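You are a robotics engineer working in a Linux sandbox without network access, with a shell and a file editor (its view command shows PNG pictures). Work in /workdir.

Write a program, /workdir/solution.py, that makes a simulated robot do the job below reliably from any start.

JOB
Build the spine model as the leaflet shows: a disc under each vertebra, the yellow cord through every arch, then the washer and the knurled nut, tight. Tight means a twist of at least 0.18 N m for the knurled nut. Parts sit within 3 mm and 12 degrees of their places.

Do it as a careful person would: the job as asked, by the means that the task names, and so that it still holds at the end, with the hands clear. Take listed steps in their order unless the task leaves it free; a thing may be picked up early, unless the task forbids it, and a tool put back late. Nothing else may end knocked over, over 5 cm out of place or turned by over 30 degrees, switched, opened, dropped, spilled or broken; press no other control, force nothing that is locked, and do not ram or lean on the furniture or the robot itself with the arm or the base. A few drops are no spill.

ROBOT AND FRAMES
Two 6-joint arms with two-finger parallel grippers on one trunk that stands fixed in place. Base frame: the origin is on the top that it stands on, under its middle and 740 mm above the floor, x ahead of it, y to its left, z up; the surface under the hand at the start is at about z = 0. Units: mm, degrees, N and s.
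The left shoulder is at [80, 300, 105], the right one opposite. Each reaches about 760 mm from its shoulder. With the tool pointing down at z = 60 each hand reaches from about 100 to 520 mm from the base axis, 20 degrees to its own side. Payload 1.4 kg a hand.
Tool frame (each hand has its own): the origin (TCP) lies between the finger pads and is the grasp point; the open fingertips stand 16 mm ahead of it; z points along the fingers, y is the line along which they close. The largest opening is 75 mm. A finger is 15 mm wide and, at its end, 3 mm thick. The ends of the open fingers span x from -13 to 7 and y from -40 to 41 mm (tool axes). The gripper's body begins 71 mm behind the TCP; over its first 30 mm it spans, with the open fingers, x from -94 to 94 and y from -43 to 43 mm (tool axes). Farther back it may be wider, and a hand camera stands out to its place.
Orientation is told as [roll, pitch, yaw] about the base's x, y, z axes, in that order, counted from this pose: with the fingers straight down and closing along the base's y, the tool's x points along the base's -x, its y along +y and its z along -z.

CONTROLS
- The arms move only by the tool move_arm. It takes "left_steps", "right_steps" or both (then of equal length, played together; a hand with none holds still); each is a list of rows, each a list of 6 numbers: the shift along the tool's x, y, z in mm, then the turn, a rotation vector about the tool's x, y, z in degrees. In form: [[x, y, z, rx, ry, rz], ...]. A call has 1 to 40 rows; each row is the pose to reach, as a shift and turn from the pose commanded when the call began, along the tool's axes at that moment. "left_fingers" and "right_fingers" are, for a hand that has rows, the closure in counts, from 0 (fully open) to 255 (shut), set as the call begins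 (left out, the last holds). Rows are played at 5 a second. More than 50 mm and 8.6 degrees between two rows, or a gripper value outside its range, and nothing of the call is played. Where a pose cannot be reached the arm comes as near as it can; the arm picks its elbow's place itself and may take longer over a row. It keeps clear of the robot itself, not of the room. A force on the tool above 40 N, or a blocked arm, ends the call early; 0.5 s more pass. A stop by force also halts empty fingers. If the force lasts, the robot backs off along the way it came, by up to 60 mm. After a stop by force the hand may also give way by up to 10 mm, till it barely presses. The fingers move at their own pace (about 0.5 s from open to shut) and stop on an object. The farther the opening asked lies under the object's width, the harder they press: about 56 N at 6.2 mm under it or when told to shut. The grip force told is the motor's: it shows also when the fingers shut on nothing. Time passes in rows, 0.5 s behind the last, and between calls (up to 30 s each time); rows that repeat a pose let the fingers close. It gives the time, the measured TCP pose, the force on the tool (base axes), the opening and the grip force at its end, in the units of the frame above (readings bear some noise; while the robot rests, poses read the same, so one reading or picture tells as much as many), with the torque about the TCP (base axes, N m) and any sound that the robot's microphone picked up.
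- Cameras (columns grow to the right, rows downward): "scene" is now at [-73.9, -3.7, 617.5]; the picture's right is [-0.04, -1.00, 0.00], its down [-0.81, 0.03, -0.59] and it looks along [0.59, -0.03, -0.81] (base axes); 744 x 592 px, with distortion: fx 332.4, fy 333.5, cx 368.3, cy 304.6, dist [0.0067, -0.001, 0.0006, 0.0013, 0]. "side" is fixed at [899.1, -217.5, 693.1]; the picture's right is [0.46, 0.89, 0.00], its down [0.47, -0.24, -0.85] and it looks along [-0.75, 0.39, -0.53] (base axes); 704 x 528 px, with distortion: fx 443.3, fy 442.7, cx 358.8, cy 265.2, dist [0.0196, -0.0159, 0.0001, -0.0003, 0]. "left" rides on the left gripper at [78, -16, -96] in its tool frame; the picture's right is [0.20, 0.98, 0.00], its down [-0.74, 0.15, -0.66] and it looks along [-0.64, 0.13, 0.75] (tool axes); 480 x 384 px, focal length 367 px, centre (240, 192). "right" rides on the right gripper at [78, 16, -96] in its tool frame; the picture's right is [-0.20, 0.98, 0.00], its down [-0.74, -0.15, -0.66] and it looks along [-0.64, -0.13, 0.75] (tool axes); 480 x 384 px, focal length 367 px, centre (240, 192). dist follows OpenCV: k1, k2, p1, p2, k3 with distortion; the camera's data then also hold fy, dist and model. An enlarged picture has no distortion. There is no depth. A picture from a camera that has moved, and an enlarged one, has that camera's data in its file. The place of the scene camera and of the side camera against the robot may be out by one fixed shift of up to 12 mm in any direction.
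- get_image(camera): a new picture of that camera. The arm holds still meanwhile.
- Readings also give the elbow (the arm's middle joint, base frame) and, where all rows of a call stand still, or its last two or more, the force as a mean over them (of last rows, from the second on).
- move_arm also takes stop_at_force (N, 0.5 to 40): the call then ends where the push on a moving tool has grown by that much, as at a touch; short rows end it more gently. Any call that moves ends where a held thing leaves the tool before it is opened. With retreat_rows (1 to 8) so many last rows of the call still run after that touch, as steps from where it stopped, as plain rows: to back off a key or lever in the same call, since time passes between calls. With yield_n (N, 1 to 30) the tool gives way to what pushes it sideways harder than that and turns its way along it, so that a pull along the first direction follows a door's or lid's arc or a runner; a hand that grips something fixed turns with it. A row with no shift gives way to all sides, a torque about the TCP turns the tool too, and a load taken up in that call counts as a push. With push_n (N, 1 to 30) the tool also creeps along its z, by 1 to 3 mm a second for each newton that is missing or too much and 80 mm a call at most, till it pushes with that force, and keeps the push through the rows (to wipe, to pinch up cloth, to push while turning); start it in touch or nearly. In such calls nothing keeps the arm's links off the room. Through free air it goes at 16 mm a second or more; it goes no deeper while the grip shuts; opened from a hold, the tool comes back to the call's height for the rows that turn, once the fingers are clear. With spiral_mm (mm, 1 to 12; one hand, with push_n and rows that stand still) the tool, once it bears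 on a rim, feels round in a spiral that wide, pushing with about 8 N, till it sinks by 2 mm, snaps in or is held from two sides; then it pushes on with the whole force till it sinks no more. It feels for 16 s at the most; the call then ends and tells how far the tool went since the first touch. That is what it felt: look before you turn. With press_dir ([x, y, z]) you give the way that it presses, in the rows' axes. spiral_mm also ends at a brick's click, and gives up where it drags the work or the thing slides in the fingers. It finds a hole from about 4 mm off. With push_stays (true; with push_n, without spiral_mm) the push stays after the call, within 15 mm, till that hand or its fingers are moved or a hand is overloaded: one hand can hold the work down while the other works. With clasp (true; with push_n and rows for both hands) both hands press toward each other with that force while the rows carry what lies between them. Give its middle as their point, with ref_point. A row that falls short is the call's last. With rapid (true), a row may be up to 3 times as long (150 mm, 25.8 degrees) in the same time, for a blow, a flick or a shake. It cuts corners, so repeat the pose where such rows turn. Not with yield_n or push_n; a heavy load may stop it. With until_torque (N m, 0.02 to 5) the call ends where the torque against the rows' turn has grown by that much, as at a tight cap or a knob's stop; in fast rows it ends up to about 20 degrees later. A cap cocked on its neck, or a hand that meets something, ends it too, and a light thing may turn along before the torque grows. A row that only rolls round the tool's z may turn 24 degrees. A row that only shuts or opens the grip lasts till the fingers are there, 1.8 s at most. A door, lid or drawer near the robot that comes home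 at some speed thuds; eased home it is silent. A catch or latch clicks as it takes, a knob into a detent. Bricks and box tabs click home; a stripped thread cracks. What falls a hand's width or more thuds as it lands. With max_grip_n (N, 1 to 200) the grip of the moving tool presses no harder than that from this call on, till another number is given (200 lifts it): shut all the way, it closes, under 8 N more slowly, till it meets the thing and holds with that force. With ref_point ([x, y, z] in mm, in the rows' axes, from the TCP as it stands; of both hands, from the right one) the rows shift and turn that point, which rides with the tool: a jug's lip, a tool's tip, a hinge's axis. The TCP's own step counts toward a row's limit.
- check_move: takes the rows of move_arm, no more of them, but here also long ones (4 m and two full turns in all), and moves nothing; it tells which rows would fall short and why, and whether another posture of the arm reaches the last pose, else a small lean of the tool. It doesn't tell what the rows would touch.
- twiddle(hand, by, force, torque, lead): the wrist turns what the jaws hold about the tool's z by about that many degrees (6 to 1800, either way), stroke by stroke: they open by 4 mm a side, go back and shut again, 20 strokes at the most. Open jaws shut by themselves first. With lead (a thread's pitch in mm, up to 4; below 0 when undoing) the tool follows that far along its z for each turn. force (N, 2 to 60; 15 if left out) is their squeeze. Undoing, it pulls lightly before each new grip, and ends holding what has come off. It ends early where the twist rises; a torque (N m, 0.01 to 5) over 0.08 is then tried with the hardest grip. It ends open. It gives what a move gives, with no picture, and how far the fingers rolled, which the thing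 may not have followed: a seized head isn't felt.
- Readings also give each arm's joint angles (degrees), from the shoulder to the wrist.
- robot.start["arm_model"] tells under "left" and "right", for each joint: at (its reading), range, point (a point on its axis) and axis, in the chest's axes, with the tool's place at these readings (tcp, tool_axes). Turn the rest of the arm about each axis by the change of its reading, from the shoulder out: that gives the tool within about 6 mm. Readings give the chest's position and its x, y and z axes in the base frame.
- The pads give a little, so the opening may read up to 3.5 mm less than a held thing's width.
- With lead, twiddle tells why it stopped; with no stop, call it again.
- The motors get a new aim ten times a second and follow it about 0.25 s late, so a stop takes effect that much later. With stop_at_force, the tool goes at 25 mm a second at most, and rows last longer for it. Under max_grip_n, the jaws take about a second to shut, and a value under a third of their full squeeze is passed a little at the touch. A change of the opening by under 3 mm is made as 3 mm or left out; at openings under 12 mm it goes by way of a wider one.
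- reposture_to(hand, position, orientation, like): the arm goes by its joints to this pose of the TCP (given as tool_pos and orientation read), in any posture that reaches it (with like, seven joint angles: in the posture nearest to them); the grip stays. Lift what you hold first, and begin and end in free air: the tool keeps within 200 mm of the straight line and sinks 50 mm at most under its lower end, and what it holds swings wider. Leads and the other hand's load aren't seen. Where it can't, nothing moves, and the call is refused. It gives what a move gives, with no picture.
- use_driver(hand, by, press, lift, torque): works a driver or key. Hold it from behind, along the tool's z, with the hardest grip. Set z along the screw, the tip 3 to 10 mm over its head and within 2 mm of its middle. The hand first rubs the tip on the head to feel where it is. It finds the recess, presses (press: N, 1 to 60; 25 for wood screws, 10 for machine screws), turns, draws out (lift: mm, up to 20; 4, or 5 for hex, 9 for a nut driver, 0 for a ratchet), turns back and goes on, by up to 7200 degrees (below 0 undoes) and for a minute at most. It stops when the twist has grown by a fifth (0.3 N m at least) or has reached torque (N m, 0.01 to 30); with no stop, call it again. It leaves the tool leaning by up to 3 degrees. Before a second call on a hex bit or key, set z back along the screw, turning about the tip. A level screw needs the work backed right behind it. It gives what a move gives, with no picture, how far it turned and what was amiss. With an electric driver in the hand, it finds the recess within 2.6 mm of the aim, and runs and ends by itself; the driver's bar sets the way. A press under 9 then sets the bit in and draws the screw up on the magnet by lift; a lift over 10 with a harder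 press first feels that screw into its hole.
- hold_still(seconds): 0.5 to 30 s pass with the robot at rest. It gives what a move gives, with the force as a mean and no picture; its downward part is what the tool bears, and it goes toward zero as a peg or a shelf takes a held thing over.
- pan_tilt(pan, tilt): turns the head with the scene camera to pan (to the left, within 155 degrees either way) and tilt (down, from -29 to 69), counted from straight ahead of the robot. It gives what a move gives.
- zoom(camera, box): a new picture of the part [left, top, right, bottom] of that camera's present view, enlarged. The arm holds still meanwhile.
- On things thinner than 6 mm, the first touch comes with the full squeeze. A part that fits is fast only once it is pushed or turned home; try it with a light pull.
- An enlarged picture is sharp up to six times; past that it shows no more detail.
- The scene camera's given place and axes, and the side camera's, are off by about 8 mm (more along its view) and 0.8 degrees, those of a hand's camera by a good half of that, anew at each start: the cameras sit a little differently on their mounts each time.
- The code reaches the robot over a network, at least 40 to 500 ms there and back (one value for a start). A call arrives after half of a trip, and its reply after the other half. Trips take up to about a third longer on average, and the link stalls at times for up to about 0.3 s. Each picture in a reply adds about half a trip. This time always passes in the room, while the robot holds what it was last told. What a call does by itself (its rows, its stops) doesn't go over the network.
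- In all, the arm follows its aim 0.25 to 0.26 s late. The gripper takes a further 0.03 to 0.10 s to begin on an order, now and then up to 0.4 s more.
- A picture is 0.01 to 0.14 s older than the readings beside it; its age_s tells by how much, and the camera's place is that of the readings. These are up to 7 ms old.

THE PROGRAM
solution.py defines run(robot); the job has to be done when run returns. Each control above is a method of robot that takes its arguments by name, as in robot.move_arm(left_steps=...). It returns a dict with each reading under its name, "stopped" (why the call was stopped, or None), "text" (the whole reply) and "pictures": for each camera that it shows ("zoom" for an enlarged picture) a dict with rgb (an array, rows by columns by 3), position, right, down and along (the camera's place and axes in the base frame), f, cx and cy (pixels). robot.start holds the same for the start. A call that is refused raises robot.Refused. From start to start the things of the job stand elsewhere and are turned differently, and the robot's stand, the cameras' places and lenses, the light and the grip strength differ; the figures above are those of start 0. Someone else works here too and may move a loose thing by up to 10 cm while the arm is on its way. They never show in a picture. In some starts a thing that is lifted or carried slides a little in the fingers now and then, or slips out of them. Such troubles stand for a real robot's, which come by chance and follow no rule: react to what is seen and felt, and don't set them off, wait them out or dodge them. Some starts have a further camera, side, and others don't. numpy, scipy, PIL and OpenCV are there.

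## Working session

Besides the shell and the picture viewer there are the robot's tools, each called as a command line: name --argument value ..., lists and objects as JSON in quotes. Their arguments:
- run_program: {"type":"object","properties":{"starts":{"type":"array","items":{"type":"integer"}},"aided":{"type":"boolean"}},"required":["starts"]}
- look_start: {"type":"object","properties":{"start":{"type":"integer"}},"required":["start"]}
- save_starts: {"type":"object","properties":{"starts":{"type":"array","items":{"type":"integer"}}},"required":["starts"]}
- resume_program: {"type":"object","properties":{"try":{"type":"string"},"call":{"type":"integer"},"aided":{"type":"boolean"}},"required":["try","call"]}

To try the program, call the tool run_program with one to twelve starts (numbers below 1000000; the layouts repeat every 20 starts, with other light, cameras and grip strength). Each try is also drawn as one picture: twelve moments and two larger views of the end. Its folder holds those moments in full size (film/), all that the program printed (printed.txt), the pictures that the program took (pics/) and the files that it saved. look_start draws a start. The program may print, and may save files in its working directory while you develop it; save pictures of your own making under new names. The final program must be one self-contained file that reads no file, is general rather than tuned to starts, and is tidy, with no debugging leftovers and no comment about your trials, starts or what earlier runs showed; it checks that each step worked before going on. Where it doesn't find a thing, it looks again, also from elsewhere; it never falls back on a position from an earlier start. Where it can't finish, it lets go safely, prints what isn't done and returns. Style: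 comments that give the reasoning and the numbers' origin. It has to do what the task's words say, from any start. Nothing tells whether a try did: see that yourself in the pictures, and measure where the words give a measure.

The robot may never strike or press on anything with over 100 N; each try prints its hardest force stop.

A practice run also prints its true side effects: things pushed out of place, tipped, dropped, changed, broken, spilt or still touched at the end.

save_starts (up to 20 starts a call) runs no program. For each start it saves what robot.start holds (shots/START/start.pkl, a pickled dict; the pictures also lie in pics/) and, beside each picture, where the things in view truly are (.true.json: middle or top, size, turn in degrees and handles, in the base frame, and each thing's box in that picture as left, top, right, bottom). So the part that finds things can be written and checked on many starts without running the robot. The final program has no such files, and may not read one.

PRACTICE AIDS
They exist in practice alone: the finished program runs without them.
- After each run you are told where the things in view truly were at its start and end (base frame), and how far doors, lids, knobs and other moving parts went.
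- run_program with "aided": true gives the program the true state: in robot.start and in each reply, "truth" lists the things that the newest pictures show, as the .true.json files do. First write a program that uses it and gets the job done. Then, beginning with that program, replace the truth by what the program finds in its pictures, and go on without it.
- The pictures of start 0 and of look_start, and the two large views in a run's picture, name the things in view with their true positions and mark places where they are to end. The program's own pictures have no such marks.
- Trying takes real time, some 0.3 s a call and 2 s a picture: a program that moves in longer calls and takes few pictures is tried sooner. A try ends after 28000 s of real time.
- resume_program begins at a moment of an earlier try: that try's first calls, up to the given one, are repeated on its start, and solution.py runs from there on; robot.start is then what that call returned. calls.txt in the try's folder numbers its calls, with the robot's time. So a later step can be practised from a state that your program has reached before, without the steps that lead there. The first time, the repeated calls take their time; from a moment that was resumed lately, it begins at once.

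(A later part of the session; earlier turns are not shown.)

```bash
cd /workdir && cat src/80_hands.py src/95_run.py
```

```text
# ------------------------------------------------------- picking parts up

# The arms reach the rod's top only with the fingers leaning by 40 degrees or more, and
# past 48 the hand's camera comes too near the mat while they pick.
THREADING_TILTS, ALL_TILTS = (45, 41), (-25, -12, 0, 15, 30, 45)
SQUEEZE = 25.0          # firm enough for parts of a few dozen grams
LEEWAY = 14.0           # the fingers open this much wider than the part
STAND_OFF = 50.0        # from here the hand still passes over a lying vertebra


def grip_pose(tilt, azimuth, above=0.5):
    """The tool in a part's frame: fingertips beside the hole, this far above the underside."""
    pose = hand_pose(0 * UP, tilt, azimuth)
    lowest = apply(pose, FINGERTIP + [FINGER_EDGE, 0, 16])[:, 2].min()
    # An upright finger meets the part with the middle of its end, a leaning one with its corner.
    touching = apply(pose, [FINGER_EDGE - np.interp(tilt, [-25, 0, 45], [10, 5.5, 0.7]), 0, 15.4])
    return moved(pose, [-touching[0], -touching[1], above - lowest])


def gripped_width(kind, grip):
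    return 2 * np.linalg.norm(kind.half_axes * grip[:2, 1])


def askew(grip):
    """By how many degrees the jaws are turned from a vertebra's widest span."""
    return abs(wrap(2 * heading(grip))) / 2


def grips_for(kind, tilts):
    """Grips that suit a part. A vertebra's body is oval, and its processes leave little room."""
    if kind not in VERTEBRAE:
        # Leaning fingers that fall short squeeze a round part forward, so they reach 1 mm past its middle.
        return [moved(grip_pose(tilt, azimuth, 5.0 if kind is NUT else 0.3), tilt / 45 * level(azimuth))
                for tilt in tilts for azimuth in range(0, 360, 10)]
    grips = []
    for tilt in tilts:
        for azimuth in np.add.outer([0, 180], np.arange(-30, 31, 5)).flat:
            for above in (0.5, 5, 9):
                grip = grip_pose(tilt, azimuth, above)
                balls = np.vstack([hand_balls(1, gripped_width(kind, grip) + more) for more in (4, LEEWAY)])
                if (kind.shape.distance(apply(grip, balls[:, :3])) - balls[:, 3]).min() > 1.9:
                    grips.append(grip)
                    break
    return grips


def drawn_back(pose, distance):
    """The tool on its way to or from a grip, on which the part stays in its camera's view."""
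    return moved(pose, distance * unit(0.5 * UP - pose[:3, 2]))


class Handler(Bench):
    """Picks up and puts down loose parts."""

    def __init__(self, robot):
        super().__init__(robot)
        self.failed = []                # arm and tool pose of each grip that did not work
        self.setbacks = 0               # how often the present step has gone wrong

    def rate_grips(self, arm, part, pose, grips, leeway=LEEWAY):
        """How well each grip can be made on the part in this pose, up to 10; below zero it cannot.

        With less leeway for the fingers, the hand may also come closer to other things.
        """
        rating = np.full(len(grips), -1.0)
        if not grips:
            return rating
        backs = (0, 20, STAND_OFF)
        postures, room = arm.ik(np.array([drawn_back(pose @ grip, back) for grip in grips for back in backs]))
        room = room.reshape(-1, len(backs)).min(axis=1) - 3
        postures = postures[np.repeat(room > 0, len(backs))]
        if len(postures):
            width = 2 * part.kind.radius + leeway
            gaps = clearance(arm, postures, self.things(arm, [part, self.other(arm)]), width, floor=-99) + 10 - leeway
            # Only the slim fingertips may brush the mat or the table.
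            centres, radii = arm_balls(arm, postures, width)
            ground = MAT_TOP * (inside_mat(self.mat, centres) > -radii) + np.where(radii > 5, 6, -2.5)
            # Far out, heights are measured a few mm off; a part that seems sunk takes its ground along.
            sunk = max(0, self.ground(pose[:3, 3], -25) - pose[2, 3])
            gaps[(centres[..., 2] - radii < ground - sunk).any(axis=1)] = -1
            rating[room > 0] = np.minimum(np.minimum(gaps.reshape(-1, len(backs)).min(axis=1), room[room > 0]), 10)
        # Stretched out, the arm sags and follows badly, so that is a last resort.
        rating = np.minimum(rating, max(0.5, (575 - np.linalg.norm(pose[:3, 3] - arm.points[0])) / 3))
        for pose_then in (pose_then for arm_then, pose_then in self.failed if arm_then is arm):
            differ = np.linalg.inv(pose_then) @ pose @ np.array(grips)
            shifts, turns = np.linalg.norm([differ[:, :3, 3], turn_of(differ)], axis=2)
            rating[(shifts < 12) & (turns < 18)] = -1
        return rating

    def look_at(self, arm, part, reach):
        """Measure a lying part with this hand's camera, and note where it is."""
        view = self.eyes[arm].look(part.top, part.kind.shape.high[1] + reach + 8)
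        sighting = Sighting(view, part, reach, 1.5, self.screens([part]))
        if part.kind in VERTEBRAE:
            orient([sighting], [UP], (6, 3))
        show(part.kind.name, sighting)
        if not sighting.convinces(0.45):
            self.loose.remove(part)
            raise Trouble(f'the {part.kind.name} is not where it was')
        sighting = Sighting(view, sighting.part, 1.5, 4.0, self.screens([part]))
        sighting.sharpen(5, np.eye(3) if part.slope > 5 else [UP])
        show(part.kind.name, sighting)
        log('look', part.kind.name, sighting.score, sighting.part.place, sighting.part.place - part.place, wrap(sighting.part.yaw - part.yaw), sighting.part.slope)
        part.pose = sighting.part.pose

    @staticmethod
    def approach(arm, goal, deeper=0.0):
        """Bring the open fingers round a lying part."""
        arm.slide(drawn_back(goal, 24))
        arm.slide(drawn_back(goal, 8))
        # The fingertips may now touch the mat, so the rest is not used for trimming.
        arm.slide(goal, trim=False)
        log('arrived', arm.pose[:3, 3] - goal[:3, 3])
        sink = arm.pose[2, 3] - goal[2, 3] + deeper
        if sink > 0.7:
            arm.slide(moved(goal, -sink * UP), trim=False)

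    def touch_down(self, arm, goal):
        """Approach so that the fingertips bear lightly on the ground."""
        ahead = level(heading(goal))
        for _ in range(2):
            self.approach(arm, goal, -2)
            arm.bear_down(2.5)
            # The camera looks from low down, so a part on higher ground than it seemed is also nearer.
            miss = (arm.pose - goal)[:3, 3]
            log('skid', miss @ ahead, miss[2])
            if abs(miss @ (ahead + 1.5 * UP) + 0.5) < 2.5:
                break
            goal = moved(goal, miss[2] * (UP - 1.5 * ahead))

    def pick(self, arm, part, grip, leeway=LEEWAY):
        width = gripped_width(part.kind, grip)
        # Until it has worked the grip counts as failed, so that a second try comes from elsewhere.
        self.failed.append((arm, part.pose @ grip))
        arm.open_to(width + leeway)
        self.go(arm, arm.ik(drawn_back(part.pose @ grip, STAND_OFF))[0])
        self.look_at(arm, part, 12)
        goal = part.pose @ grip
        # The jolt of closing may lift free fingertips by 2 mm, half the washer's height.
        if part.kind is WASHER:
            self.touch_down(arm, goal)
        else:
            self.approach(arm, goal, min(0.7 * self.setbacks, 2))
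        log('before', (arm.pose - goal)[:3, 3] @ level(heading(goal)), (arm.pose - goal)[:3, 3] @ goal[:3, 1], (arm.pose - goal)[2, 3], part.place)
        arm.fingers(255, 7, max_grip_n=SQUEEZE)
        log('gripped', arm.width, width, arm.reading('grasp_force'), arm.pose[:3, 3] - goal[:3, 3])
        # The pads and a disc's rubber give by up to 4 mm.
        if not -6 < arm.width - width < 3:
            arm.open_to(width + leeway)
            arm.slide(drawn_back(goal, STAND_OFF))
            raise Trouble(f'the fingers did not close on the {part.kind.name}')
        self.failed.pop()
        held = np.linalg.inv(arm.pose) @ part.pose
        held[1, 3] = 0                  # the jaws centre it
        self.loose.remove(part)
        arm.load, arm.grip = (part, held), grip
        arm.slide(drawn_back(arm.pose, STAND_OFF))

    @staticmethod
    def holds(arm):
        """Whether the load is still between the fingers."""
        arm.fingers(255, 5)
        return arm.width > min(arm.load[0].kind.half_axes)

    def let_go(self, arm):
        """Open the fingers and draw them back; gives the part."""
        part, held = arm.load
        part.pose, arm.load = arm.pose @ held, None
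        arm.open_to(gripped_width(part.kind, np.linalg.inv(held)) + LEEWAY - 3)
        arm.slide(drawn_back(arm.pose, STAND_OFF))
        return part

    def put_down(self, arm, pose):
        goal = pose @ np.linalg.inv(arm.load[1])
        self.go(arm, arm.ik(drawn_back(goal, STAND_OFF))[0])
        arm.slide(moved(goal, 32 * UP))
        arm.slide(moved(goal, 7 * UP))
        arm.slide(moved(goal, -2 * UP), 30, trim=False)
        self.loose.append(self.let_go(arm))
        self.loose[-1].pose = rigid([*self.loose[-1].place[:2], pose[2, 3]], self.loose[-1].yaw * UP)

    def set_aside(self, arm):
        """Lay the held part on a new place, as near as may be to the open middle of this arm's side."""
        part, grip = arm.load[0], arm.grip
        # However the part has slid or tipped, the hand comes down as it did to pick it up.
        arm.load = part, np.linalg.inv(grip)
        yaws = [swing - heading(grip) for swing in (0, 30, -30)]
        for pose in self.free_poses(arm, part, apply(self.mat, [0, 165 * arm.side, 0]), yaws):
            if np.linalg.norm(pose[:3, 3] - part.place) > 40 and self.rate_grips(arm, part, pose, [grip])[0] > 5:
                return self.put_down(arm, pose)
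        self.put_down(arm, part.pose)

    def free_poses(self, arm, part, near, yaws):
        """Poses on the mat where the part can lie clear of all else, the nearest first.

        The yaws are counted from the direction in which the arm reaches out to the place.
        """
        spots = apply(self.mat, [(x, y, 0) for x in range(-120, 121, 30) for y in range(-240, 241, 30)])
        spots = sorted([np.r_[near[:2], MAT_TOP], *spots], key=lambda spot: np.linalg.norm(spot - near))
        balls, things = part.kind.shape.balls, self.things(arm, [part, self.other(arm)])
        for spot in spots:
            for yaw in yaws:
                pose = rigid(spot, (bearing(spot - arm.points[0]) + yaw) * UP)
                centres = apply(pose, balls[:, :3])
                gaps = (shape.distance(apply(np.linalg.inv(at), centres)) - balls[:, 3] for shape, at in things)
                if inside_mat(self.mat, spot) > 28 and all(gap.min() > 10 for gap in gaps):
                    yield pose


# --------------------------------------------------------- the whole job

class Job(Finisher):
    """Takes the steps in order, and after a setback looks at everything anew and tries again."""

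    def persist(self, step, tries):
        holds = []
        for self.setbacks in range(tries):
            checkpoint(self)
            try:
                if holds:
                    self.recover(holds)
                return step()
            except Trouble as trouble:
                log('TROUBLE', trouble)
                if self.setbacks == tries - 1:
                    raise
                print(f'Setback: {trouble}.')
                holds.append([arm for arm in self.arms if arm.load])

    def recover(self, holds):
        """Find out how things stand; holds lists the arms that had a load at each setback so far."""
        for arm in holds[-1]:
            if not self.holds(arm):
                if self.off_axis(arm) < 25:
                    self.settle(arm)
                arm.load = None
            elif sum(arm in then for then in holds) % 2:
                return self.go(self.other(arm), self.rest(self.other(arm)))
            else:
                # A hold that has failed twice is given up for a new one.
                self.set_aside(arm)
        self.review()

    def prepare(self):
        try:
            self.get_ready()
        except Trouble:
            self.get_ready()

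    def build(self):
        for count, kind in enumerate(ORDER):
            self.persist(lambda: len(self.stack) > count or self.add(kind), 8)
        self.persist(self.screw_down, 4)

    def withdraw(self):
        """Lay down what is still held, and take both hands clear."""
        for arm in sorted(self.arms, key=lambda arm: bool(arm.load)):
            for release in (self.set_aside, self.set_aside, self.let_go):
                with suppress(Trouble):
                    if arm.load:
                        release(arm)
            try:
                self.go(arm, self.rest(arm))
            except Trouble as trouble:
                print(f'Not done: the {arm.name} hand is not back at rest, as {trouble}.')


def run(robot):
    job = Job(robot)
    try:
        job.prepare()
        job.build()
        print(f'Done: all parts are on the rod, and the nut took a twist of {job.twist:.2f} N m.')
    except Trouble as trouble:
        log('GAVE UP', trouble)
        missing = [kind.name for kind in ORDER[len(job.stack):]]
        print(f'Not done: {trouble}. Still to go on: {", ".join(missing) or "nothing"}; the nut is not tight.')
    if job.stand is not None:
        job.withdraw()
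```

```bash
cd /workdir && cat src/90_job.py
```

```text
# ----------------------------------------------------------------- the job

HOVER = 30.0            # a carried part arrives this far above the rod


def awkwardness(arm, part, grip):
    """A small count against steep fingers, a long reach and a wrist turned aside, to choose among free grips."""
    reach = part.place - arm.points[0]
    return -5 * grip[2, 2] + (np.linalg.norm(reach) + abs(wrap(heading(part.pose @ grip) - bearing(reach)))) / 100


class Builder(Handler):
    """Stacks the parts on the rod."""

    next_up = None          # the part that was last picked up to be threaded

    @property
    def seat(self):
        """The height above the mat at which the next part comes to rest."""
        return NUT_RESTS if len(self.stack) == len(ORDER) - 1 else SEAT + sum(part.kind.height for part in self.stack)

    def on_rod(self, height):
        return self.stand @ rigid(height * UP)

    def off_axis(self, arm):
        return np.linalg.norm((arm.pose - self.stand)[:2, 3])

    def lowest(self, arm, kind, grip):
        """How far down the rod this grip can take a part, and the joints' least room on the way."""
        heights = np.r_[ROD_TOP + HOVER, np.arange(ROD_TOP, self.seat, -6), self.seat]
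        postures, room = arm.ik(np.array([self.on_rod(height) @ grip for height in heights]))
        things = self.things(arm, [self.other(arm), *self.stack])
        gaps = clearance(arm, postures, things, gripped_width(kind, grip))
        count = np.argmax(np.r_[(room < 4) | (gaps < 3), True])
        return (heights[count - 1], room[:count].min()) if count else (np.inf, -1)

    def threading_grips(self, arm, kind):
        """The grips with which this arm can thread a part, in the stand's frame, the best first."""
        grips = [grip for grip in grips_for(kind, THREADING_TILTS) if kind is NUT or kind is WASHER or askew(grip) < 45]
        room = arm.ik(np.array([self.on_rod(ROD_TOP) @ grip for grip in grips]))[1]
        rated = []
        for grip in np.array(grips)[room > 8]:
            height, room = self.lowest(arm, kind, grip)
            # The rod meets the palm 110 mm above the fingertips; the first parts slide the rest.
            if height <= max(self.seat, ROD_TOP - 80):
                rated.append((min(room, 20) - height / 2 - 0.4 * askew(grip) * (kind in VERTEBRAE), grip))
        return [grip for _, grip in sorted(rated, key=lambda pair: -pair[0])]

    def fetch(self, kind):
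        """Pick up a part of this kind ready for threading, or else lay it where that can be done."""
        self.next_up = None
        if not any(part.kind is kind for part in self.loose):
            self.search(kind)
        parts = [part for part in self.loose if part.kind is kind]
        if not parts:
            raise Trouble(f'no {kind.name} is to be seen')
        wanted = {arm: self.threading_grips(arm, kind) for arm in self.arms}
        if kind not in VERTEBRAE:
            # A round part may be taken from any side.
            wanted = {arm: grips_for(kind, THREADING_TILTS) if grips else [] for arm, grips in wanted.items()}
        options = [(rating - 0.15 * k * (kind in VERTEBRAE) - awkwardness(arm, part, grips[k]), arm, part, grips[k])
                   for arm, grips in wanted.items() for part in parts
                   for k, rating in enumerate(self.rate_grips(arm, part, part.pose, grips)) if rating > 1]
        if options:
            _, arm, part, grip = max(options, key=lambda option: option[0])
            log('fetch', kind.name, arm.name, _, part.place, 'az', heading(grip), 'above', grip[2, 3])
            self.next_up = part
            self.pick(arm, part, grip)
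        elif not any(self.stage(parts, wanted, freedom) for freedom in (8, 2.5)):
            # Next best is to get it into the open, or else the parts that lie nearest to it.
            apart = {part: np.linalg.norm(part.place - parts[0].place) for part in self.loose}
            others = [part for part in sorted(apart, key=apart.get) if 0 < apart[part] < 120]
            if not any(self.shift(part, leeway) for part in parts + others for leeway in (LEEWAY, LEEWAY / 2)):
                # With no other grip left, those that failed deserve another try.
                self.failed.clear()
                raise Trouble(f'no hand can get at the {kind.name}')

    def shift(self, part, leeway):
        """Set a part aside by its freest grip; tells whether there was one."""
        grips = grips_for(part.kind, ALL_TILTS)
        if leeway < LEEWAY:
            # Rolled by 4 degrees, both fingers still meet the part while the gripper's body is 8 mm aside.
            grips += [rigid(0.7 * UP, roll * level(heading(grip))) @ grip for grip in grips for roll in (-4, 4)]
        faults = [0.1 * askew(grip) * (part.kind in VERTEBRAE) + grip[2, 0] + 25 * abs(grip[2, 1]) for grip in grips]
        options = [(rating - faults[k], arm, grips[k]) for arm in self.arms
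                   for k, rating in enumerate(self.rate_grips(arm, part, part.pose, grips, leeway)) if rating > 0]
        if options:
            _, arm, grip = max(options, key=lambda option: option[0])
            log('shift', part.kind.name, arm.name, leeway, _, grip[2, :3], heading(grip))
            self.pick(arm, part, grip, leeway)
            self.set_aside(arm)
        return bool(options)

    def stage(self, parts, wanted, freedom):
        """Move one of the parts to a place and turn in which a wanted grip is this free; tells whether it could."""
        grips = grips_for(parts[0].kind, ALL_TILTS)
        options = [(self.rate_grips(arm, part, part.pose, grips), arm, part) for arm in self.arms for part in parts]
        for here, arm, part in sorted(options, key=lambda option: -option[0].max()):
            usable = [grip for grip, rating in zip(grips, here) if rating > max(0, here.max() - 6)]
            for taker in (arm, self.other(arm)) if usable else ():
                best = wanted[taker][:4] if part.kind in VERTEBRAE else wanted[taker][::2]
                swings = (0, 25, -25, 50, -50) if part.kind in VERTEBRAE else (0, 60, -60, 120, -120, 180)
                yaws = [swing - heading(grip) for swing in swings for grip in best[:1]]
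                for pose in self.free_poses(taker, part, part.place, yaws):
                    if self.rate_grips(taker, part, pose, best).max() < freedom:
                        continue
                    there = self.rate_grips(arm, part, pose, usable)
                    if there.max() > 3:
                        merit = np.minimum(there, self.rate_grips(arm, part, part.pose, usable)) - 99 * (there <= 3)
                        grip = usable[np.argmax(merit - [0.2 * askew(g) * (part.kind in VERTEBRAE) for g in usable])]
                        log('stage', part.kind.name, arm.name, part.place, part.yaw, '->', pose[:3, 3], bearing(pose[:3, 0]), 'grip', grip[:3, 2], askew(grip))
                        self.pick(arm, part, grip)
                        self.put_down(arm, pose)
                        return True
        return False

    def watch(self, arm):
        """Bring the other hand's camera to where it sees the rod's top across this hand."""
        other, grip = self.other(arm), np.linalg.inv(arm.load[1])
        azimuth = heading(self.stand @ grip)
        # After a setback it looks from elsewhere, which also changes the background.
        wishes = [(distance, 45 + dip, azimuth + arm.side * apart, dip)
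                  for apart in np.roll((90, 100, 80, 112, 68, 125), -(self.setbacks % 4))
                  for distance in (275, 255, 235) for dip in (0, 6, 12)]
        lowered = arm.ik(self.on_rod(ROD_TOP) @ grip)[0]
        for posture in self.vantages(other, self.on_rod(ROD_TOP)[:3, 3], wishes, 12):
            if arms_apart(other, posture[None], arm, lowered)[0] > 10:
                return self.go(other, posture)
        raise Trouble('the free hand finds no view of the rod')

    def look_across(self, arm):
        half = 0.6 * arm.load[0].kind.shape.high[0] + 34
        return self.eyes[self.other(arm)].look(self.on_rod(ROD_TOP + 5)[:3, 3], half)

    def sight_rod(self, view):
        """Where a view shows the rod's top, and the level axis across that line of sight."""
        bare = np.clip(self.seat + 3, ROD_TOP - 36, ROD_TOP - 14)
        screens = self.screens([ROD, CORD, *self.stack])
        patch, outline = rod_patch(view, self.stand[:3, 3], bare, ROD_TOP - 3, 12, 5.0, screens)
        score, shift = locate_rod(patch, outline, 12)
        show('rod', patch, outline, shift, score)
        if score < 0.3:
            raise Trouble('the rod is not where it was')
        # The cameras disagree by some mm; the stand's place is kept near their mean.
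        self.move_stand(rigid((score > 0.55) * shift[0] / 4 * patch.axes[0]))
        return patch.point(shift), unit(np.cross(patch.point(shift) - patch.eye, UP))

    @staticmethod
    def sight_held(view, part, reach, across, screens=None):
        """A held part as a view shows it; across is how far it is trusted sideways."""
        rough = Sighting(view, part, reach, 2.0, screens)
        # Seen nearly edge-on, a lean toward the camera looks like one away from it, so only a turn within the
        # picture is sought. The black nut's cannot be told against the black fingers; its bore forgives 7 degrees.
        lean = [unit(rough.patch.axes[2] * [1, 1, 0])] * (part.kind is not NUT)
        if isinstance(view, Stencil):
            axes = lean
            orient([rough], axes, (5, 2))
        else:
            yaw = [UP] * (part.kind in VERTEBRAE)
            axes = lean + yaw
            orient([rough], yaw, (4, 2))
        show('rough', rough)
        if rough.score < 0.25:
            raise Trouble(f'the {part.kind.name} does not sit right in the fingers')
        fine = Sighting(view, rough.part, (across, 1), 4.0, screens).sharpen(across, axes, 3, across)
        show('fine', fine)
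        log('seen', view.camera.name, rough.score, fine.part.place - part.place, turn_of(fine.part.pose @ np.linalg.inv(part.pose)))
        return fine.part

    def sight_side(self, arm, backdrop, reach):
        """Note how the other hand sees the part slid and tipped between the jaws.

        Gives the axis across that view, and how far along it hole and rod are apart. As both are
        in one picture, errors of the camera's own place cancel.
        """
        part, view = Part(arm.load[0].kind, arm.pose @ arm.load[1]), self.look_across(arm)
        rod, side_on = self.sight_rod(view)
        seen = self.sight_held(Stencil(view, backdrop), part, reach, 1.0)
        ahead = side_on @ (seen.place - rod)
        jaws, along = arm.pose[:3, 1], np.cross(arm.pose[:3, 1], UP)
        place = part.place + along * (ahead - side_on @ (part.place - self.stand[:3, 3])) / (side_on @ along)
        # The two arms disagree on heights by up to 4 mm, and the jaws hold the part midway.
        higher = seen.place[2] - part.place[2]
        place += (higher - np.clip(higher, -4, 4)) * UP + (arm.pose[:3, 3] - place) @ jaws * jaws
        arm.load = arm.load[0], np.linalg.inv(arm.pose) @ moved(seen.pose, place - seen.place)
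        return side_on, ahead

    def sight_hole(self, arm, backdrop):
        """Note how the part sits in the fingers, and give how far its hole stands beside the rod."""
        side_on, ahead = self.sight_side(arm, backdrop, (9, 7))
        seen = Part(arm.load[0].kind, arm.pose @ arm.load[1])
        view = self.eyes[arm].look(seen.place - 8 * UP, 0.4 * seen.kind.shape.high[0] + 30)
        rod, head_on = self.sight_rod(view)
        # The fingertips hide a small part's sides from their own camera, but they hold it midway.
        across = 1.0 if seen.kind in VERTEBRAE else 0.3
        own = self.sight_held(view, seen, (2.5 * across, seen.kind.height / 4 + 4), across,
                              self.screens([ROD, CORD, *self.stack]))
        arm.load = arm.load[0], np.linalg.inv(arm.pose) @ own.pose
        return np.linalg.solve([side_on, head_on, UP], [ahead, head_on @ (own.place - rod), 0])

    def line_up(self, arm):
        """Bring the held part just over the rod; gives the tool's pose that sets it on the tip."""
        kind, held = arm.load[0].kind, arm.load[1]
        if kind not in VERTEBRAE:
            # A round part's own x axis is free, so it is renamed to suit the best grip.
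            swing = heading(np.linalg.inv(held)) - heading(self.threading_grips(arm, kind)[0])
            arm.load = arm.load[0], held @ rigid(turn=swing * UP)
        hover = self.on_rod(ROD_TOP + HOVER) @ np.linalg.inv(arm.load[1])
        # The room behind the rod is full of look-alikes, so it is first pictured with the part held high.
        high = arm.ik(hand_pose(hover[:3, 3] + 35 * UP, 55, heading(hover)))[0]
        # The other hand must not be shut in under this one.
        self.make_way(arm, high[None], 45)
        self.go(arm, high)
        self.watch(arm)
        checkpoint(self)
        backdrop = self.look_across(arm)
        arm.slide(hover)
        # On its way the part may have slid by most of its height.
        self.sight_side(arm, backdrop, (16, 0.75 * kind.height + 5))
        arm.slide(moved(hover, (self.on_rod(ROD_TOP + 14) - hover @ arm.load[1])[:3, 3]))
        for count, gap in enumerate((8, 4, 10, 5, 4)):
            beside = self.sight_hole(arm, backdrop)
            now = arm.pose @ arm.load[1]
            turn = turn_of(self.stand @ np.linalg.inv(now)) * [1, 1, kind in VERTEBRAE]
            # The holes leave 3 degrees of play.
            goal = turned(arm.pose, turn * (np.linalg.norm(turn) > (2 if count else 1)), now[:3, 3])
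            goal = moved(goal, (MAT_TOP + ROD_TOP - now[2, 3]) * UP - beside)
            log('beside', beside, turn, now[2, 3] - MAT_TOP - ROD_TOP)
            if not 30 < np.degrees(np.arccos(-goal[2, 2])) < 72:
                raise Trouble(f'the {kind.name} has tipped too far in the fingers')
            # The joints stick and slip, so short moves are no better than about 1.5 mm.
            if count and np.linalg.norm(beside) < 1.6 + 0.4 * count and np.linalg.norm(turn) < 3 + count / 2:
                return goal
            arm.slide(moved(goal, gap * UP))
        raise Trouble(f'the {kind.name} does not come over the rod')

    def lower(self, arm, goal):
        """Take the held part down the rod, rubbing it about lightly where it catches; tells whether it got there."""
        self.make_way(arm, arm.line(goal), 3)
        arm.slide(goal, 30, trim=False)
        for stroke in (3.0, 4.0, 5.5):
            short = arm.pose[2, 3] - goal[2, 3]
            log('lower', (goal @ arm.load[1])[2, 3] - MAT_TOP, arm.pose[:3, 3] - goal[:3, 3], arm.reading('force'))
            if short < 4:
                break
            # Aimed 3 mm too low, the arm bears down with about 1 N while it draws a star.
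            star = [moved(goal, (short - 3) * UP + stroke * way) for way in level(157.5 * np.arange(9))]
            arm.play(np.repeat(arm.ik(np.array(star + [goal]), arm.aim)[0], 3, axis=0), trim=False)
        return arm.pose[2, 3] - goal[2, 3] < 6.5

    def thread(self, arm):
        """Lower the held part down the rod and let go of it."""
        kind = arm.load[0].kind
        on_tip = self.line_up(arm)
        checkpoint(self)
        end = min(self.lowest(arm, kind, np.linalg.inv(arm.load[1]))[0], max(self.seat, ROD_TOP - 60))
        # It may catch on the rod's tip, on the step under the thread and on the cord's tip.
        stops = [height for height in (ROD_TOP - 9, THREAD_START - 7, CORD_TOP - 20) if height > end]
        try:
            for height in stops + [end]:
                if not self.lower(arm, moved(on_tip, (height - ROD_TOP) * UP)) and height >= CORD_TOP - 20:
                    raise Trouble(f'the {kind.name} catches on its way down')
        except Trouble:
            arm.slide(moved(on_tip, HOVER * UP), trim=False)
            raise
        self.settle(arm)

    def settle(self, arm):
        """Let go of a part over the rod; it counts as stacked once it is seen on its seat."""
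        part = self.let_go(arm)
        part.pose = self.on_rod(self.seat)
        self.stack.append(part)
        if not self.seen_seated(arm, part):
            self.stack.pop()
            self.review()
            if sum(other.kind is part.kind for other in self.loose + self.stack) == ORDER.count(part.kind):
                raise Trouble(f'the {part.kind.name} has fallen beside the rod')
            # It lies nowhere else, so it is on the rod; the next part's height will tell the rest.
            log('UNSURE', part.kind.name)
            part.pose = self.on_rod(self.seat)
            self.stack.append(part)

    def sight_stacked(self, view, part, reach):
        return Sighting(view, part, reach, 3.0, self.screens([ROD, PEDESTAL, *self.stack])).sharpen(1, [UP])

    def seen_seated(self, arm, part):
        """Whether the part shows at its seat's height, from one of up to three sides."""
        azimuth = heading(arm.pose)
        for swings in ((15, 5), (35, 45), (-10, -25)):
            wishes = [(distance, tilt, azimuth - arm.side * swing, 5) for swing in swings
                      for distance in (210, 240, 180) for tilt in (42, 32, 22, 52)]
            for posture in self.vantages(arm, part.top, wishes, 12, [self.other(arm)])[:1]:
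                self.go(arm, posture)
                sighting = self.sight_stacked(self.eyes[arm].look(part.top, 55), part, 7)
                show('seated', sighting)
                log('seated', part.kind.name, sighting.score, sighting.part.place - part.place, turn_of(sighting.part.pose @ np.linalg.inv(part.pose)))
                # The arm sags a little up here, so heights read about 2 mm too high.
                above = sighting.part.place[2] - part.place[2] - 2
                if sighting.score > (0.33 if part.kind in VERTEBRAE else 0.4) and abs(above) < 4.5:
                    return True
        return False

    def add(self, kind):
        """Get a part of this kind from wherever it lies onto the stack."""
        for _ in range(4):
            for arm in self.arms:
                if arm.load and arm.load[0] is self.next_up:
                    return self.thread(arm)
                if arm.load:
                    self.set_aside(arm)
            self.fetch(kind)
        raise Trouble(f'the {kind.name} does not come to lie within reach')
```

```bash
cd /workdir && cat src/70_bench.py
```

```text
# --------------------------------------------------------------- the bench

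class Bench:
    """What is known of the table, and the looking and travelling that keeps it known."""

    def __init__(self, robot):
        self.link = Link(robot)
        self.arms = [Arm(self.link, name) for name in ('left', 'right')]
        self.scene = Camera(self.link, 'scene')
        self.eyes = {arm: Camera(self.link, arm.name, arm) for arm in self.arms}
        self.mat = self.leaflet = self.equipment = self.stand = None
        self.base = None                # the stand's base plate as the scene camera sees it
        self.loose, self.stack = [], []

    def other(self, arm):
        return self.arms[arm is self.arms[0]]

    def things(self, arm, but=()):
        """All that this arm has to keep clear of, but for some parts or shapes."""
        things = [(POST, np.eye(4)), (CLOTH, self.mat), (EQUIPMENT, self.equipment),
                  (LEAFLET, self.leaflet @ rigid(turn=(0, LEAFLET_LEAN, 0)))]
        things += [(shape, self.stand) for shape in (ROD, CORD, PEDESTAL) if shape not in but]
        things += [(part.kind.shape, part.pose) for part in self.loose + self.stack if part not in but]
        other = self.other(arm)
        return things if other in but else things + [other]

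    def screens(self, but=()):
        """Centres and radii of balls that stand for what may hide something from a camera."""
        balls = [(centres[0], radii) for centres, radii in (arm_balls(arm, arm.q[None]) for arm in self.arms)]
        things = [(shape, self.stand) for shape in (ROD, CORD, PEDESTAL) if shape not in but]
        things += [(part.kind.shape, part.pose) for part in self.loose + self.stack if part not in but]
        balls += [(apply(pose, shape.balls[:, :3]), shape.balls[:, 3]) for shape, pose in things]
        return np.vstack([centres for centres, _ in balls]), np.concatenate([radii for _, radii in balls])

    def rest(self, arm):
        """A posture swung outward and high, clear of the mat and of the scene camera's view of it."""
        azimuth = 55 * arm.side
        return arm.ik(hand_pose(arm.points[0] * [1, 1, 0] + 230 * level(azimuth) + 260 * UP, 45, azimuth))[0]

    def make_way(self, arm, postures, margin=10.0):
        """Send the other arm to rest if it is near these postures of this one."""
        other = self.other(arm)
        if arms_apart(arm, postures, other, other.q, load=arm.load).min() < margin:
            other.follow(find_way(other, self.rest(other), self.things(other)))

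    def go(self, arm, posture, margin=14.0):
        """Travel to a posture by a free way."""
        self.make_way(arm, posture[None])
        if np.abs(posture - arm.q).max() > 0.5:
            arm.follow(find_way(arm, posture, self.things(arm), margin), 120 if arm.load else 170)

    def vantages(self, arm, point, wishes, margin=20.0, but=()):
        """Those postures that are free and from which the hand's camera sees a point.

        A wish is (distance, tilt, azimuth, dip); dip is the angle by which the point is to
        appear under the fingertips.
        """
        eye = self.eyes[arm].local[:3, 3]
        poses = []
        for distance, tilt, azimuth, dip in wishes:
            ray = apply(rigid(turn=(0, dip, 0)), unit([FINGER_EDGE, 0, 16] - eye))
            poses.append(hand_pose(point, tilt, azimuth) @ rigid(-eye - distance * ray))
        postures, room = arm.ik(np.array(poses))
        postures = postures[room > 4]
        if len(postures):
            postures = postures[clearance(arm, postures, self.things(arm, but), load=arm.load) >= margin]
        return postures

    def get_ready(self):
        """Raise and swing out both arms, find everything on the table, and calibrate on it."""
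        for arm in self.arms:
            if self.stand is None and arm.pose[2, 3] < 150:
                arm.slide(hand_pose(arm.pose[:3, 3] + [-20, 0, 70], 25, 0))
            arm.follow(find_way(arm, self.rest(arm), [] if self.stand is None else self.things(arm)))
        plan = self.overview()
        self.find_surroundings(plan)
        fit, base = self.find_base(plan, 0)
        view = self.scene.look(base[:3, 3] + 200 * UP, 90)
        ways = [base @ rigid(turn=yaw * UP) @ rigid((-BASE_BEHIND, 0, -BASE_TOP / 2)) for yaw in (0, 90, 180, 270)]
        fits = [find_cord_tip(view, apply(stand, CORD_TIP), 10, 1.5)[1] for stand in ways]
        log('base', fit, base[:3, 3], 'cord', np.array(fits))
        if min(fit, max(fits)) < 0.25:
            raise Trouble('the stand is not to be seen')
        self.stand = ways[np.argmax(fits)]
        self.loose = []
        self.calibrate(self.survey(plan), view)
        self.find_surroundings(plan)
        self.base = self.find_base(plan, bearing(self.stand[:3, 0]))[1]

    def find_surroundings(self, plan):
        mat = rounded(MAT_HALF, 12), (-2, 1, 1)
        score, rough = find_plate(plan, (330, 10, MAT_TOP), *mat, range(-25, 26), 130, 0.4)
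        if score < 0.25:
            raise Trouble('the mat is not to be seen')
        self.mat = find_plate(plan, rough[:3, 3], *mat, bearing(rough[:3, 0]) + np.arange(-0.6, 0.7, 0.3), 4, 0.8)[1]
        behind = self.mat @ rigid((MAT_HALF[0] + 30, 0, -MAT_TOP))
        self.leaflet = find_leaflet(self.scene.look(apply(behind, [20, -160, 40]), 130), behind)
        self.equipment = find_equipment(plan, self.mat)
        log('mat', score, self.mat[:3, 3], bearing(self.mat[:3, 0]), apply(np.linalg.inv(self.mat), [self.leaflet[:3, 3], self.equipment[:3, 3]]).ravel())

    def find_base(self, plan, yaw):
        """Fit and pose of the stand's square base plate, turned by about this yaw."""
        plate = np.vstack([rounded([BASE_HALF] * 2, 20) + side * BASE_TOP / 2 * UP for side in (-1, 1)]), NUT.tone
        rough = find_plate(plan, apply(self.mat, BASE_TOP / 2 * UP), *plate, yaw + np.arange(-45, 45, 3), 200, 0.6)[1]
        return find_plate(plan, rough[:3, 3], *plate, bearing(rough[:3, 0]) + np.arange(-3, 3.1, 0.5), 5, 1.2)

    def move_stand(self, motion):
        self.stand = motion @ self.stand
        for part in self.stack:
            part.pose = motion @ part.pose

    def ground(self, points, margin=0.0):
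        """The height of table, mat or base plate under points; the margin widens the upper ones."""
        on_base = np.abs(apply(np.linalg.inv(self.stand), points) - [BASE_BEHIND, 0, 0])[..., :2].max(axis=-1)
        return MAT_TOP * (inside_mat(self.mat, points) > -margin) + BASE_TOP * (on_base < BASE_HALF + margin)

    def resting(self, sighting):
        """The sighted part at the height at which it can rest."""
        part, balls = sighting.part, sighting.kind.shape.balls
        above_lowest = part.top[2] - (apply(part.pose, balls[:, :3])[:, 2] - balls[:, 3]).min()
        for height in (MAT_TOP + BASE_TOP, MAT_TOP, 0):
            part = sighting.at_height(height + above_lowest)
            # A level part that overlaps an edge lies on top of it; a leaning one has its low side down below.
            if self.ground(part.place, part.kind.radius - 5 if part.slope < 5 else -25) >= height:
                return part

    def overview(self):
        """Six enlargements by the scene camera that cover all that the arms can reach ahead."""
        return Plan([self.scene.look([x, y, MAT_TOP], 150) for x in (250, 520) for y in (-240, 20, 280)])

    def survey(self, plan):
        """Look in a plan for the parts that are neither stacked nor known; gives the new sightings."""
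        found = {}
        for kind in VERTEBRAE + [DISC, NUT, WASHER]:
            placed = self.loose + self.stack + [arm.load[0] for arm in self.arms if arm.load]
            missing = ORDER.count(kind) - sum(part.kind is kind for part in placed)
            taken = np.array([part.place for part in self.loose] + [self.stand[:3, 3]])
            tops = candidates(plan, kind, self.mat, self.leaflet) if missing else []
            tops = [top for top in tops if np.linalg.norm((taken - top)[:, :2], axis=1).min() > 26 and top[0] > 130
                    and EQUIPMENT.distance(apply(np.linalg.inv(self.equipment), [top]))[0] > -5]
            sightings = []
            for top in tops[:missing + 3]:
                sighting = Sighting(plan.view_of(top), Part(kind, np.eye(4)).with_top(top), 8, 1.2, self.screens())
                if kind in VERTEBRAE:
                    find_yaw(sighting)
                if sighting.convinces(0.15):
                    find_attitude([sighting], sighting.score < 0.55 or inside_mat(self.mat, top) < 25)
                show(kind.name + ('+' if sighting.convinces() else '-'), sighting)
                # Edge-on, a flat part would fit any straight line.
                if sighting.convinces() and sighting.part.pose[:3, 2] @ sighting.patch.axes[2] < -0.3:
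                    sightings.append(sighting)
                if sum(sighting.score > 0.62 for sighting in sightings) == missing:
                    break
            for sighting in sorted(sightings, key=lambda s: -s.score)[:missing]:
                self.loose.append(self.resting(sighting))
                found[self.loose[-1]] = sighting
                log('found', kind.name, sighting.score, self.loose[-1].place, self.loose[-1].yaw, self.loose[-1].slope)
        return found

    def review(self):
        """Rest both arms, forget the parts that are no longer where they were, and seek them anew."""
        for arm in self.arms:
            self.go(arm, self.rest(arm))
        plan = self.overview()
        fit, base = self.find_base(plan, bearing(self.base[:3, 0]))
        motion = base @ np.linalg.inv(self.base)
        log('base', fit, (base - self.base)[:3, 3], turn_of(motion)[2])
        # The plate's place and turn repeat to within 1 mm and 1 degree.
        if fit > 0.4 and max(np.linalg.norm((base - self.base)[:3, 3]), abs(turn_of(motion)[2])) > 2.5:
            self.base = base
            self.move_stand(motion)
        for part in list(self.loose):
            sighting = Sighting(plan.view_of(part.top), part, 5, 1.2, self.screens([part]))
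            if sighting.shown > 0.7 and not sighting.convinces():
                show('gone ' + part.kind.name, sighting)
                self.loose.remove(part)
        self.survey(plan)

    def search(self, kind):
        """Seek a missing part, if need be with the hands' cameras, which see behind the stand and the arms."""
        self.review()
        behind = apply(np.linalg.inv(self.mat), self.stand[:3, 3]) * [0, 1, 0] + [120, 0, 0]
        for x, y in ((None, None), (0, 130), (-170, 60), (100, 250), (-100, 280)):
            for arm in self.arms:
                if any(part.kind is kind for part in self.loose):
                    return
                point = apply(self.mat, behind if x is None else [x, y * arm.side, 0])
                wishes = [(distance, tilt, bearing(point - arm.points[0]) - swing * arm.side, 15)
                          for swing in (25, 0) for distance in (280, 240) for tilt in (5, 20, 35)]
                for posture in self.vantages(arm, point, wishes, but=[self.other(arm)])[:1]:
                    self.go(arm, posture)
                    self.survey(Plan([self.eyes[arm].look()]))

    def calibrate(self, sightings, cord_view):
        """Look at the parts and the stand from many postures, and fit arms and cameras to that."""
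        fit = Calibration([self.scene, *self.eyes.values()])
        marks = {part: Landmark(part.top, (15, 15, 0.3 if inside_mat(self.mat, part.place) > 25 else 6))
                 for part in sightings}
        cord = Landmark(apply(self.stand, CORD_TIP), (15, 15, 1.0))
        for part, sighting in sightings.items():
            fit.sights.append((sighting.patch.view, fit.across(sighting.patch, sighting.shift), marks[part], 0))
        from_scene = list(fit.sights)

        def measure(view, screens, reach, scale):
            screens = apply(view.pose, screens[0]), screens[1]
            for part, mark in marks.items():
                if view.camera.arm and view.border(mark.place) > 8:
                    sighting = Sighting(view, part.with_top(mark.place), reach, scale, screens)
                    if sighting.shown > 0.75 and sighting.convinces():
                        fit.note(sighting.patch, sighting.sharpen(1.0, [UP]).shift, mark)
            if view.border(cord.place) > 8:
                patch, score, shift = find_cord_tip(view, cord.place, reach, scale * 1.5, screens)
                if score > 0.55:
                    fit.note(patch, shift, cord)

        views = [(cord_view, (np.zeros((0, 3)), np.zeros(0)))]
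        measure(*views[0], 10, 1.0)
        for arm in self.arms:
            for count, (point, wishes) in enumerate(self.calibration_looks(arm)):
                # Until a few looks are in, the hand may be 25 mm from where it is thought to be.
                margin = 35 if count < 3 else 22
                postures = self.vantages(arm, point, wishes, margin)
                if not len(postures):
                    log('no vantage', count)
                    continue
                self.go(arm, postures[0], margin)
                view = self.eyes[arm].look()
                if not any(tip[0].camera.arm is arm for tip in fit.fingertips):
                    self.measure_fingertips(arm, fit)
                centres, radii = arm_balls(arm, arm.q[None])
                views.append((view, (apply(np.linalg.inv(view.pose), centres[0]), radii)))
                measure(*views[-1], 45 if count < 2 else 20, 0.8)
                fit.solve()
                log('cal', count, arm.pose[:3, 3], len(fit.sights), fit.stray, arm.offset, self.eyes[arm].mount)
            self.go(arm, self.rest(arm))
        # With all roughly right, every picture is measured anew and finely, now the rod too.
        fit.sights = from_scene
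        for view, screens in views:
            measure(view, screens, 4, 2.0)
        fit.solve()
        near = self.stand[:3, 3] + cord.change * [1, 1, 0]
        cuts = [rod_patch(view, near, low, low + 50, 8, 2.5, (apply(view.pose, screens[0]), screens[1]))
                for view, screens in views[1:] for low in (SEAT + 10, ROD_TOP - 70)
                if view.border(near + np.outer([low, low + 50], UP)).min() > 10]
        rod = Landmark(near, (15, 15, 1.0))
        agreed = find_rod(cuts, near, 8) - near
        for patch, outline in cuts:
            expected = np.array([agreed @ patch.axes[0], 0])
            score, shift = patch.locate(outline + np.r_[expected, 0, 0, 0, 0], (1.6, 0))
            show('rod', patch, outline, expected + shift, score)
            if score > 0.5:
                fit.note(patch, expected + shift, rod, ways=1)
        fit.solve()
        log('cal', len(fit.sights), fit.stray, *[(a.offset, self.eyes[a].mount) for a in self.arms], self.scene.mount)
        log('rod', rod.place, 'cord', cord.place - rod.place, bearing(cord.place - rod.place))
        if fit.stray > 4 or min(sum(sight[0].camera.arm is arm for sight in fit.sights) for arm in self.arms) < 12:
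            raise Trouble('the arms could not be calibrated')
        self.stand = rigid([*rod.place[:2], MAT_TOP], bearing(cord.place - rod.place) * UP)
        for part, mark in marks.items():
            part.pose = part.with_top(mark.place).pose

    def calibration_looks(self, arm):
        """Points and wishes for looks that spread over the postures which the job needs."""
        foot = self.stand[:3, 3]
        ahead = bearing(foot - arm.points[0])
        near = apply(self.mat, [0, 140 * arm.side, 0])
        looks = [(foot + 100 * UP, 310, 30, ahead + swing * arm.side) for swing in (0, -25, 35)]
        looks += [(near, 260, tilt, azimuth * arm.side) for tilt, azimuth in ((5, 10), (0, -100), (30, -30), (42, -50))]
        looks += [(foot + 190 * UP, 215, 45, ahead + swing * arm.side) for swing in (-35, 0, 35)]
        return [(point, [(distance + more, tilt + lean, azimuth, dip) for dip in (0, 10, 18)
                         for more in (0, 30, -25) for lean in (0, 8)]) for point, distance, tilt, azimuth in looks]

    def measure_fingertips(self, arm, fit):
        """The fingertips, seen at two openings, tie the camera to the fingers."""
        for width in (22, 75):
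            arm.open_to(width)
            for side in (-1, 1):
                view = self.eyes[arm].look(apply(arm.pose, [4, side * width / 2, 10]), 22)
                patch, score, shift = find_fingertip(view, arm, side)
                if score > 0.4:
                    fit.note_fingertip(patch, shift)
        fit.solve()
```

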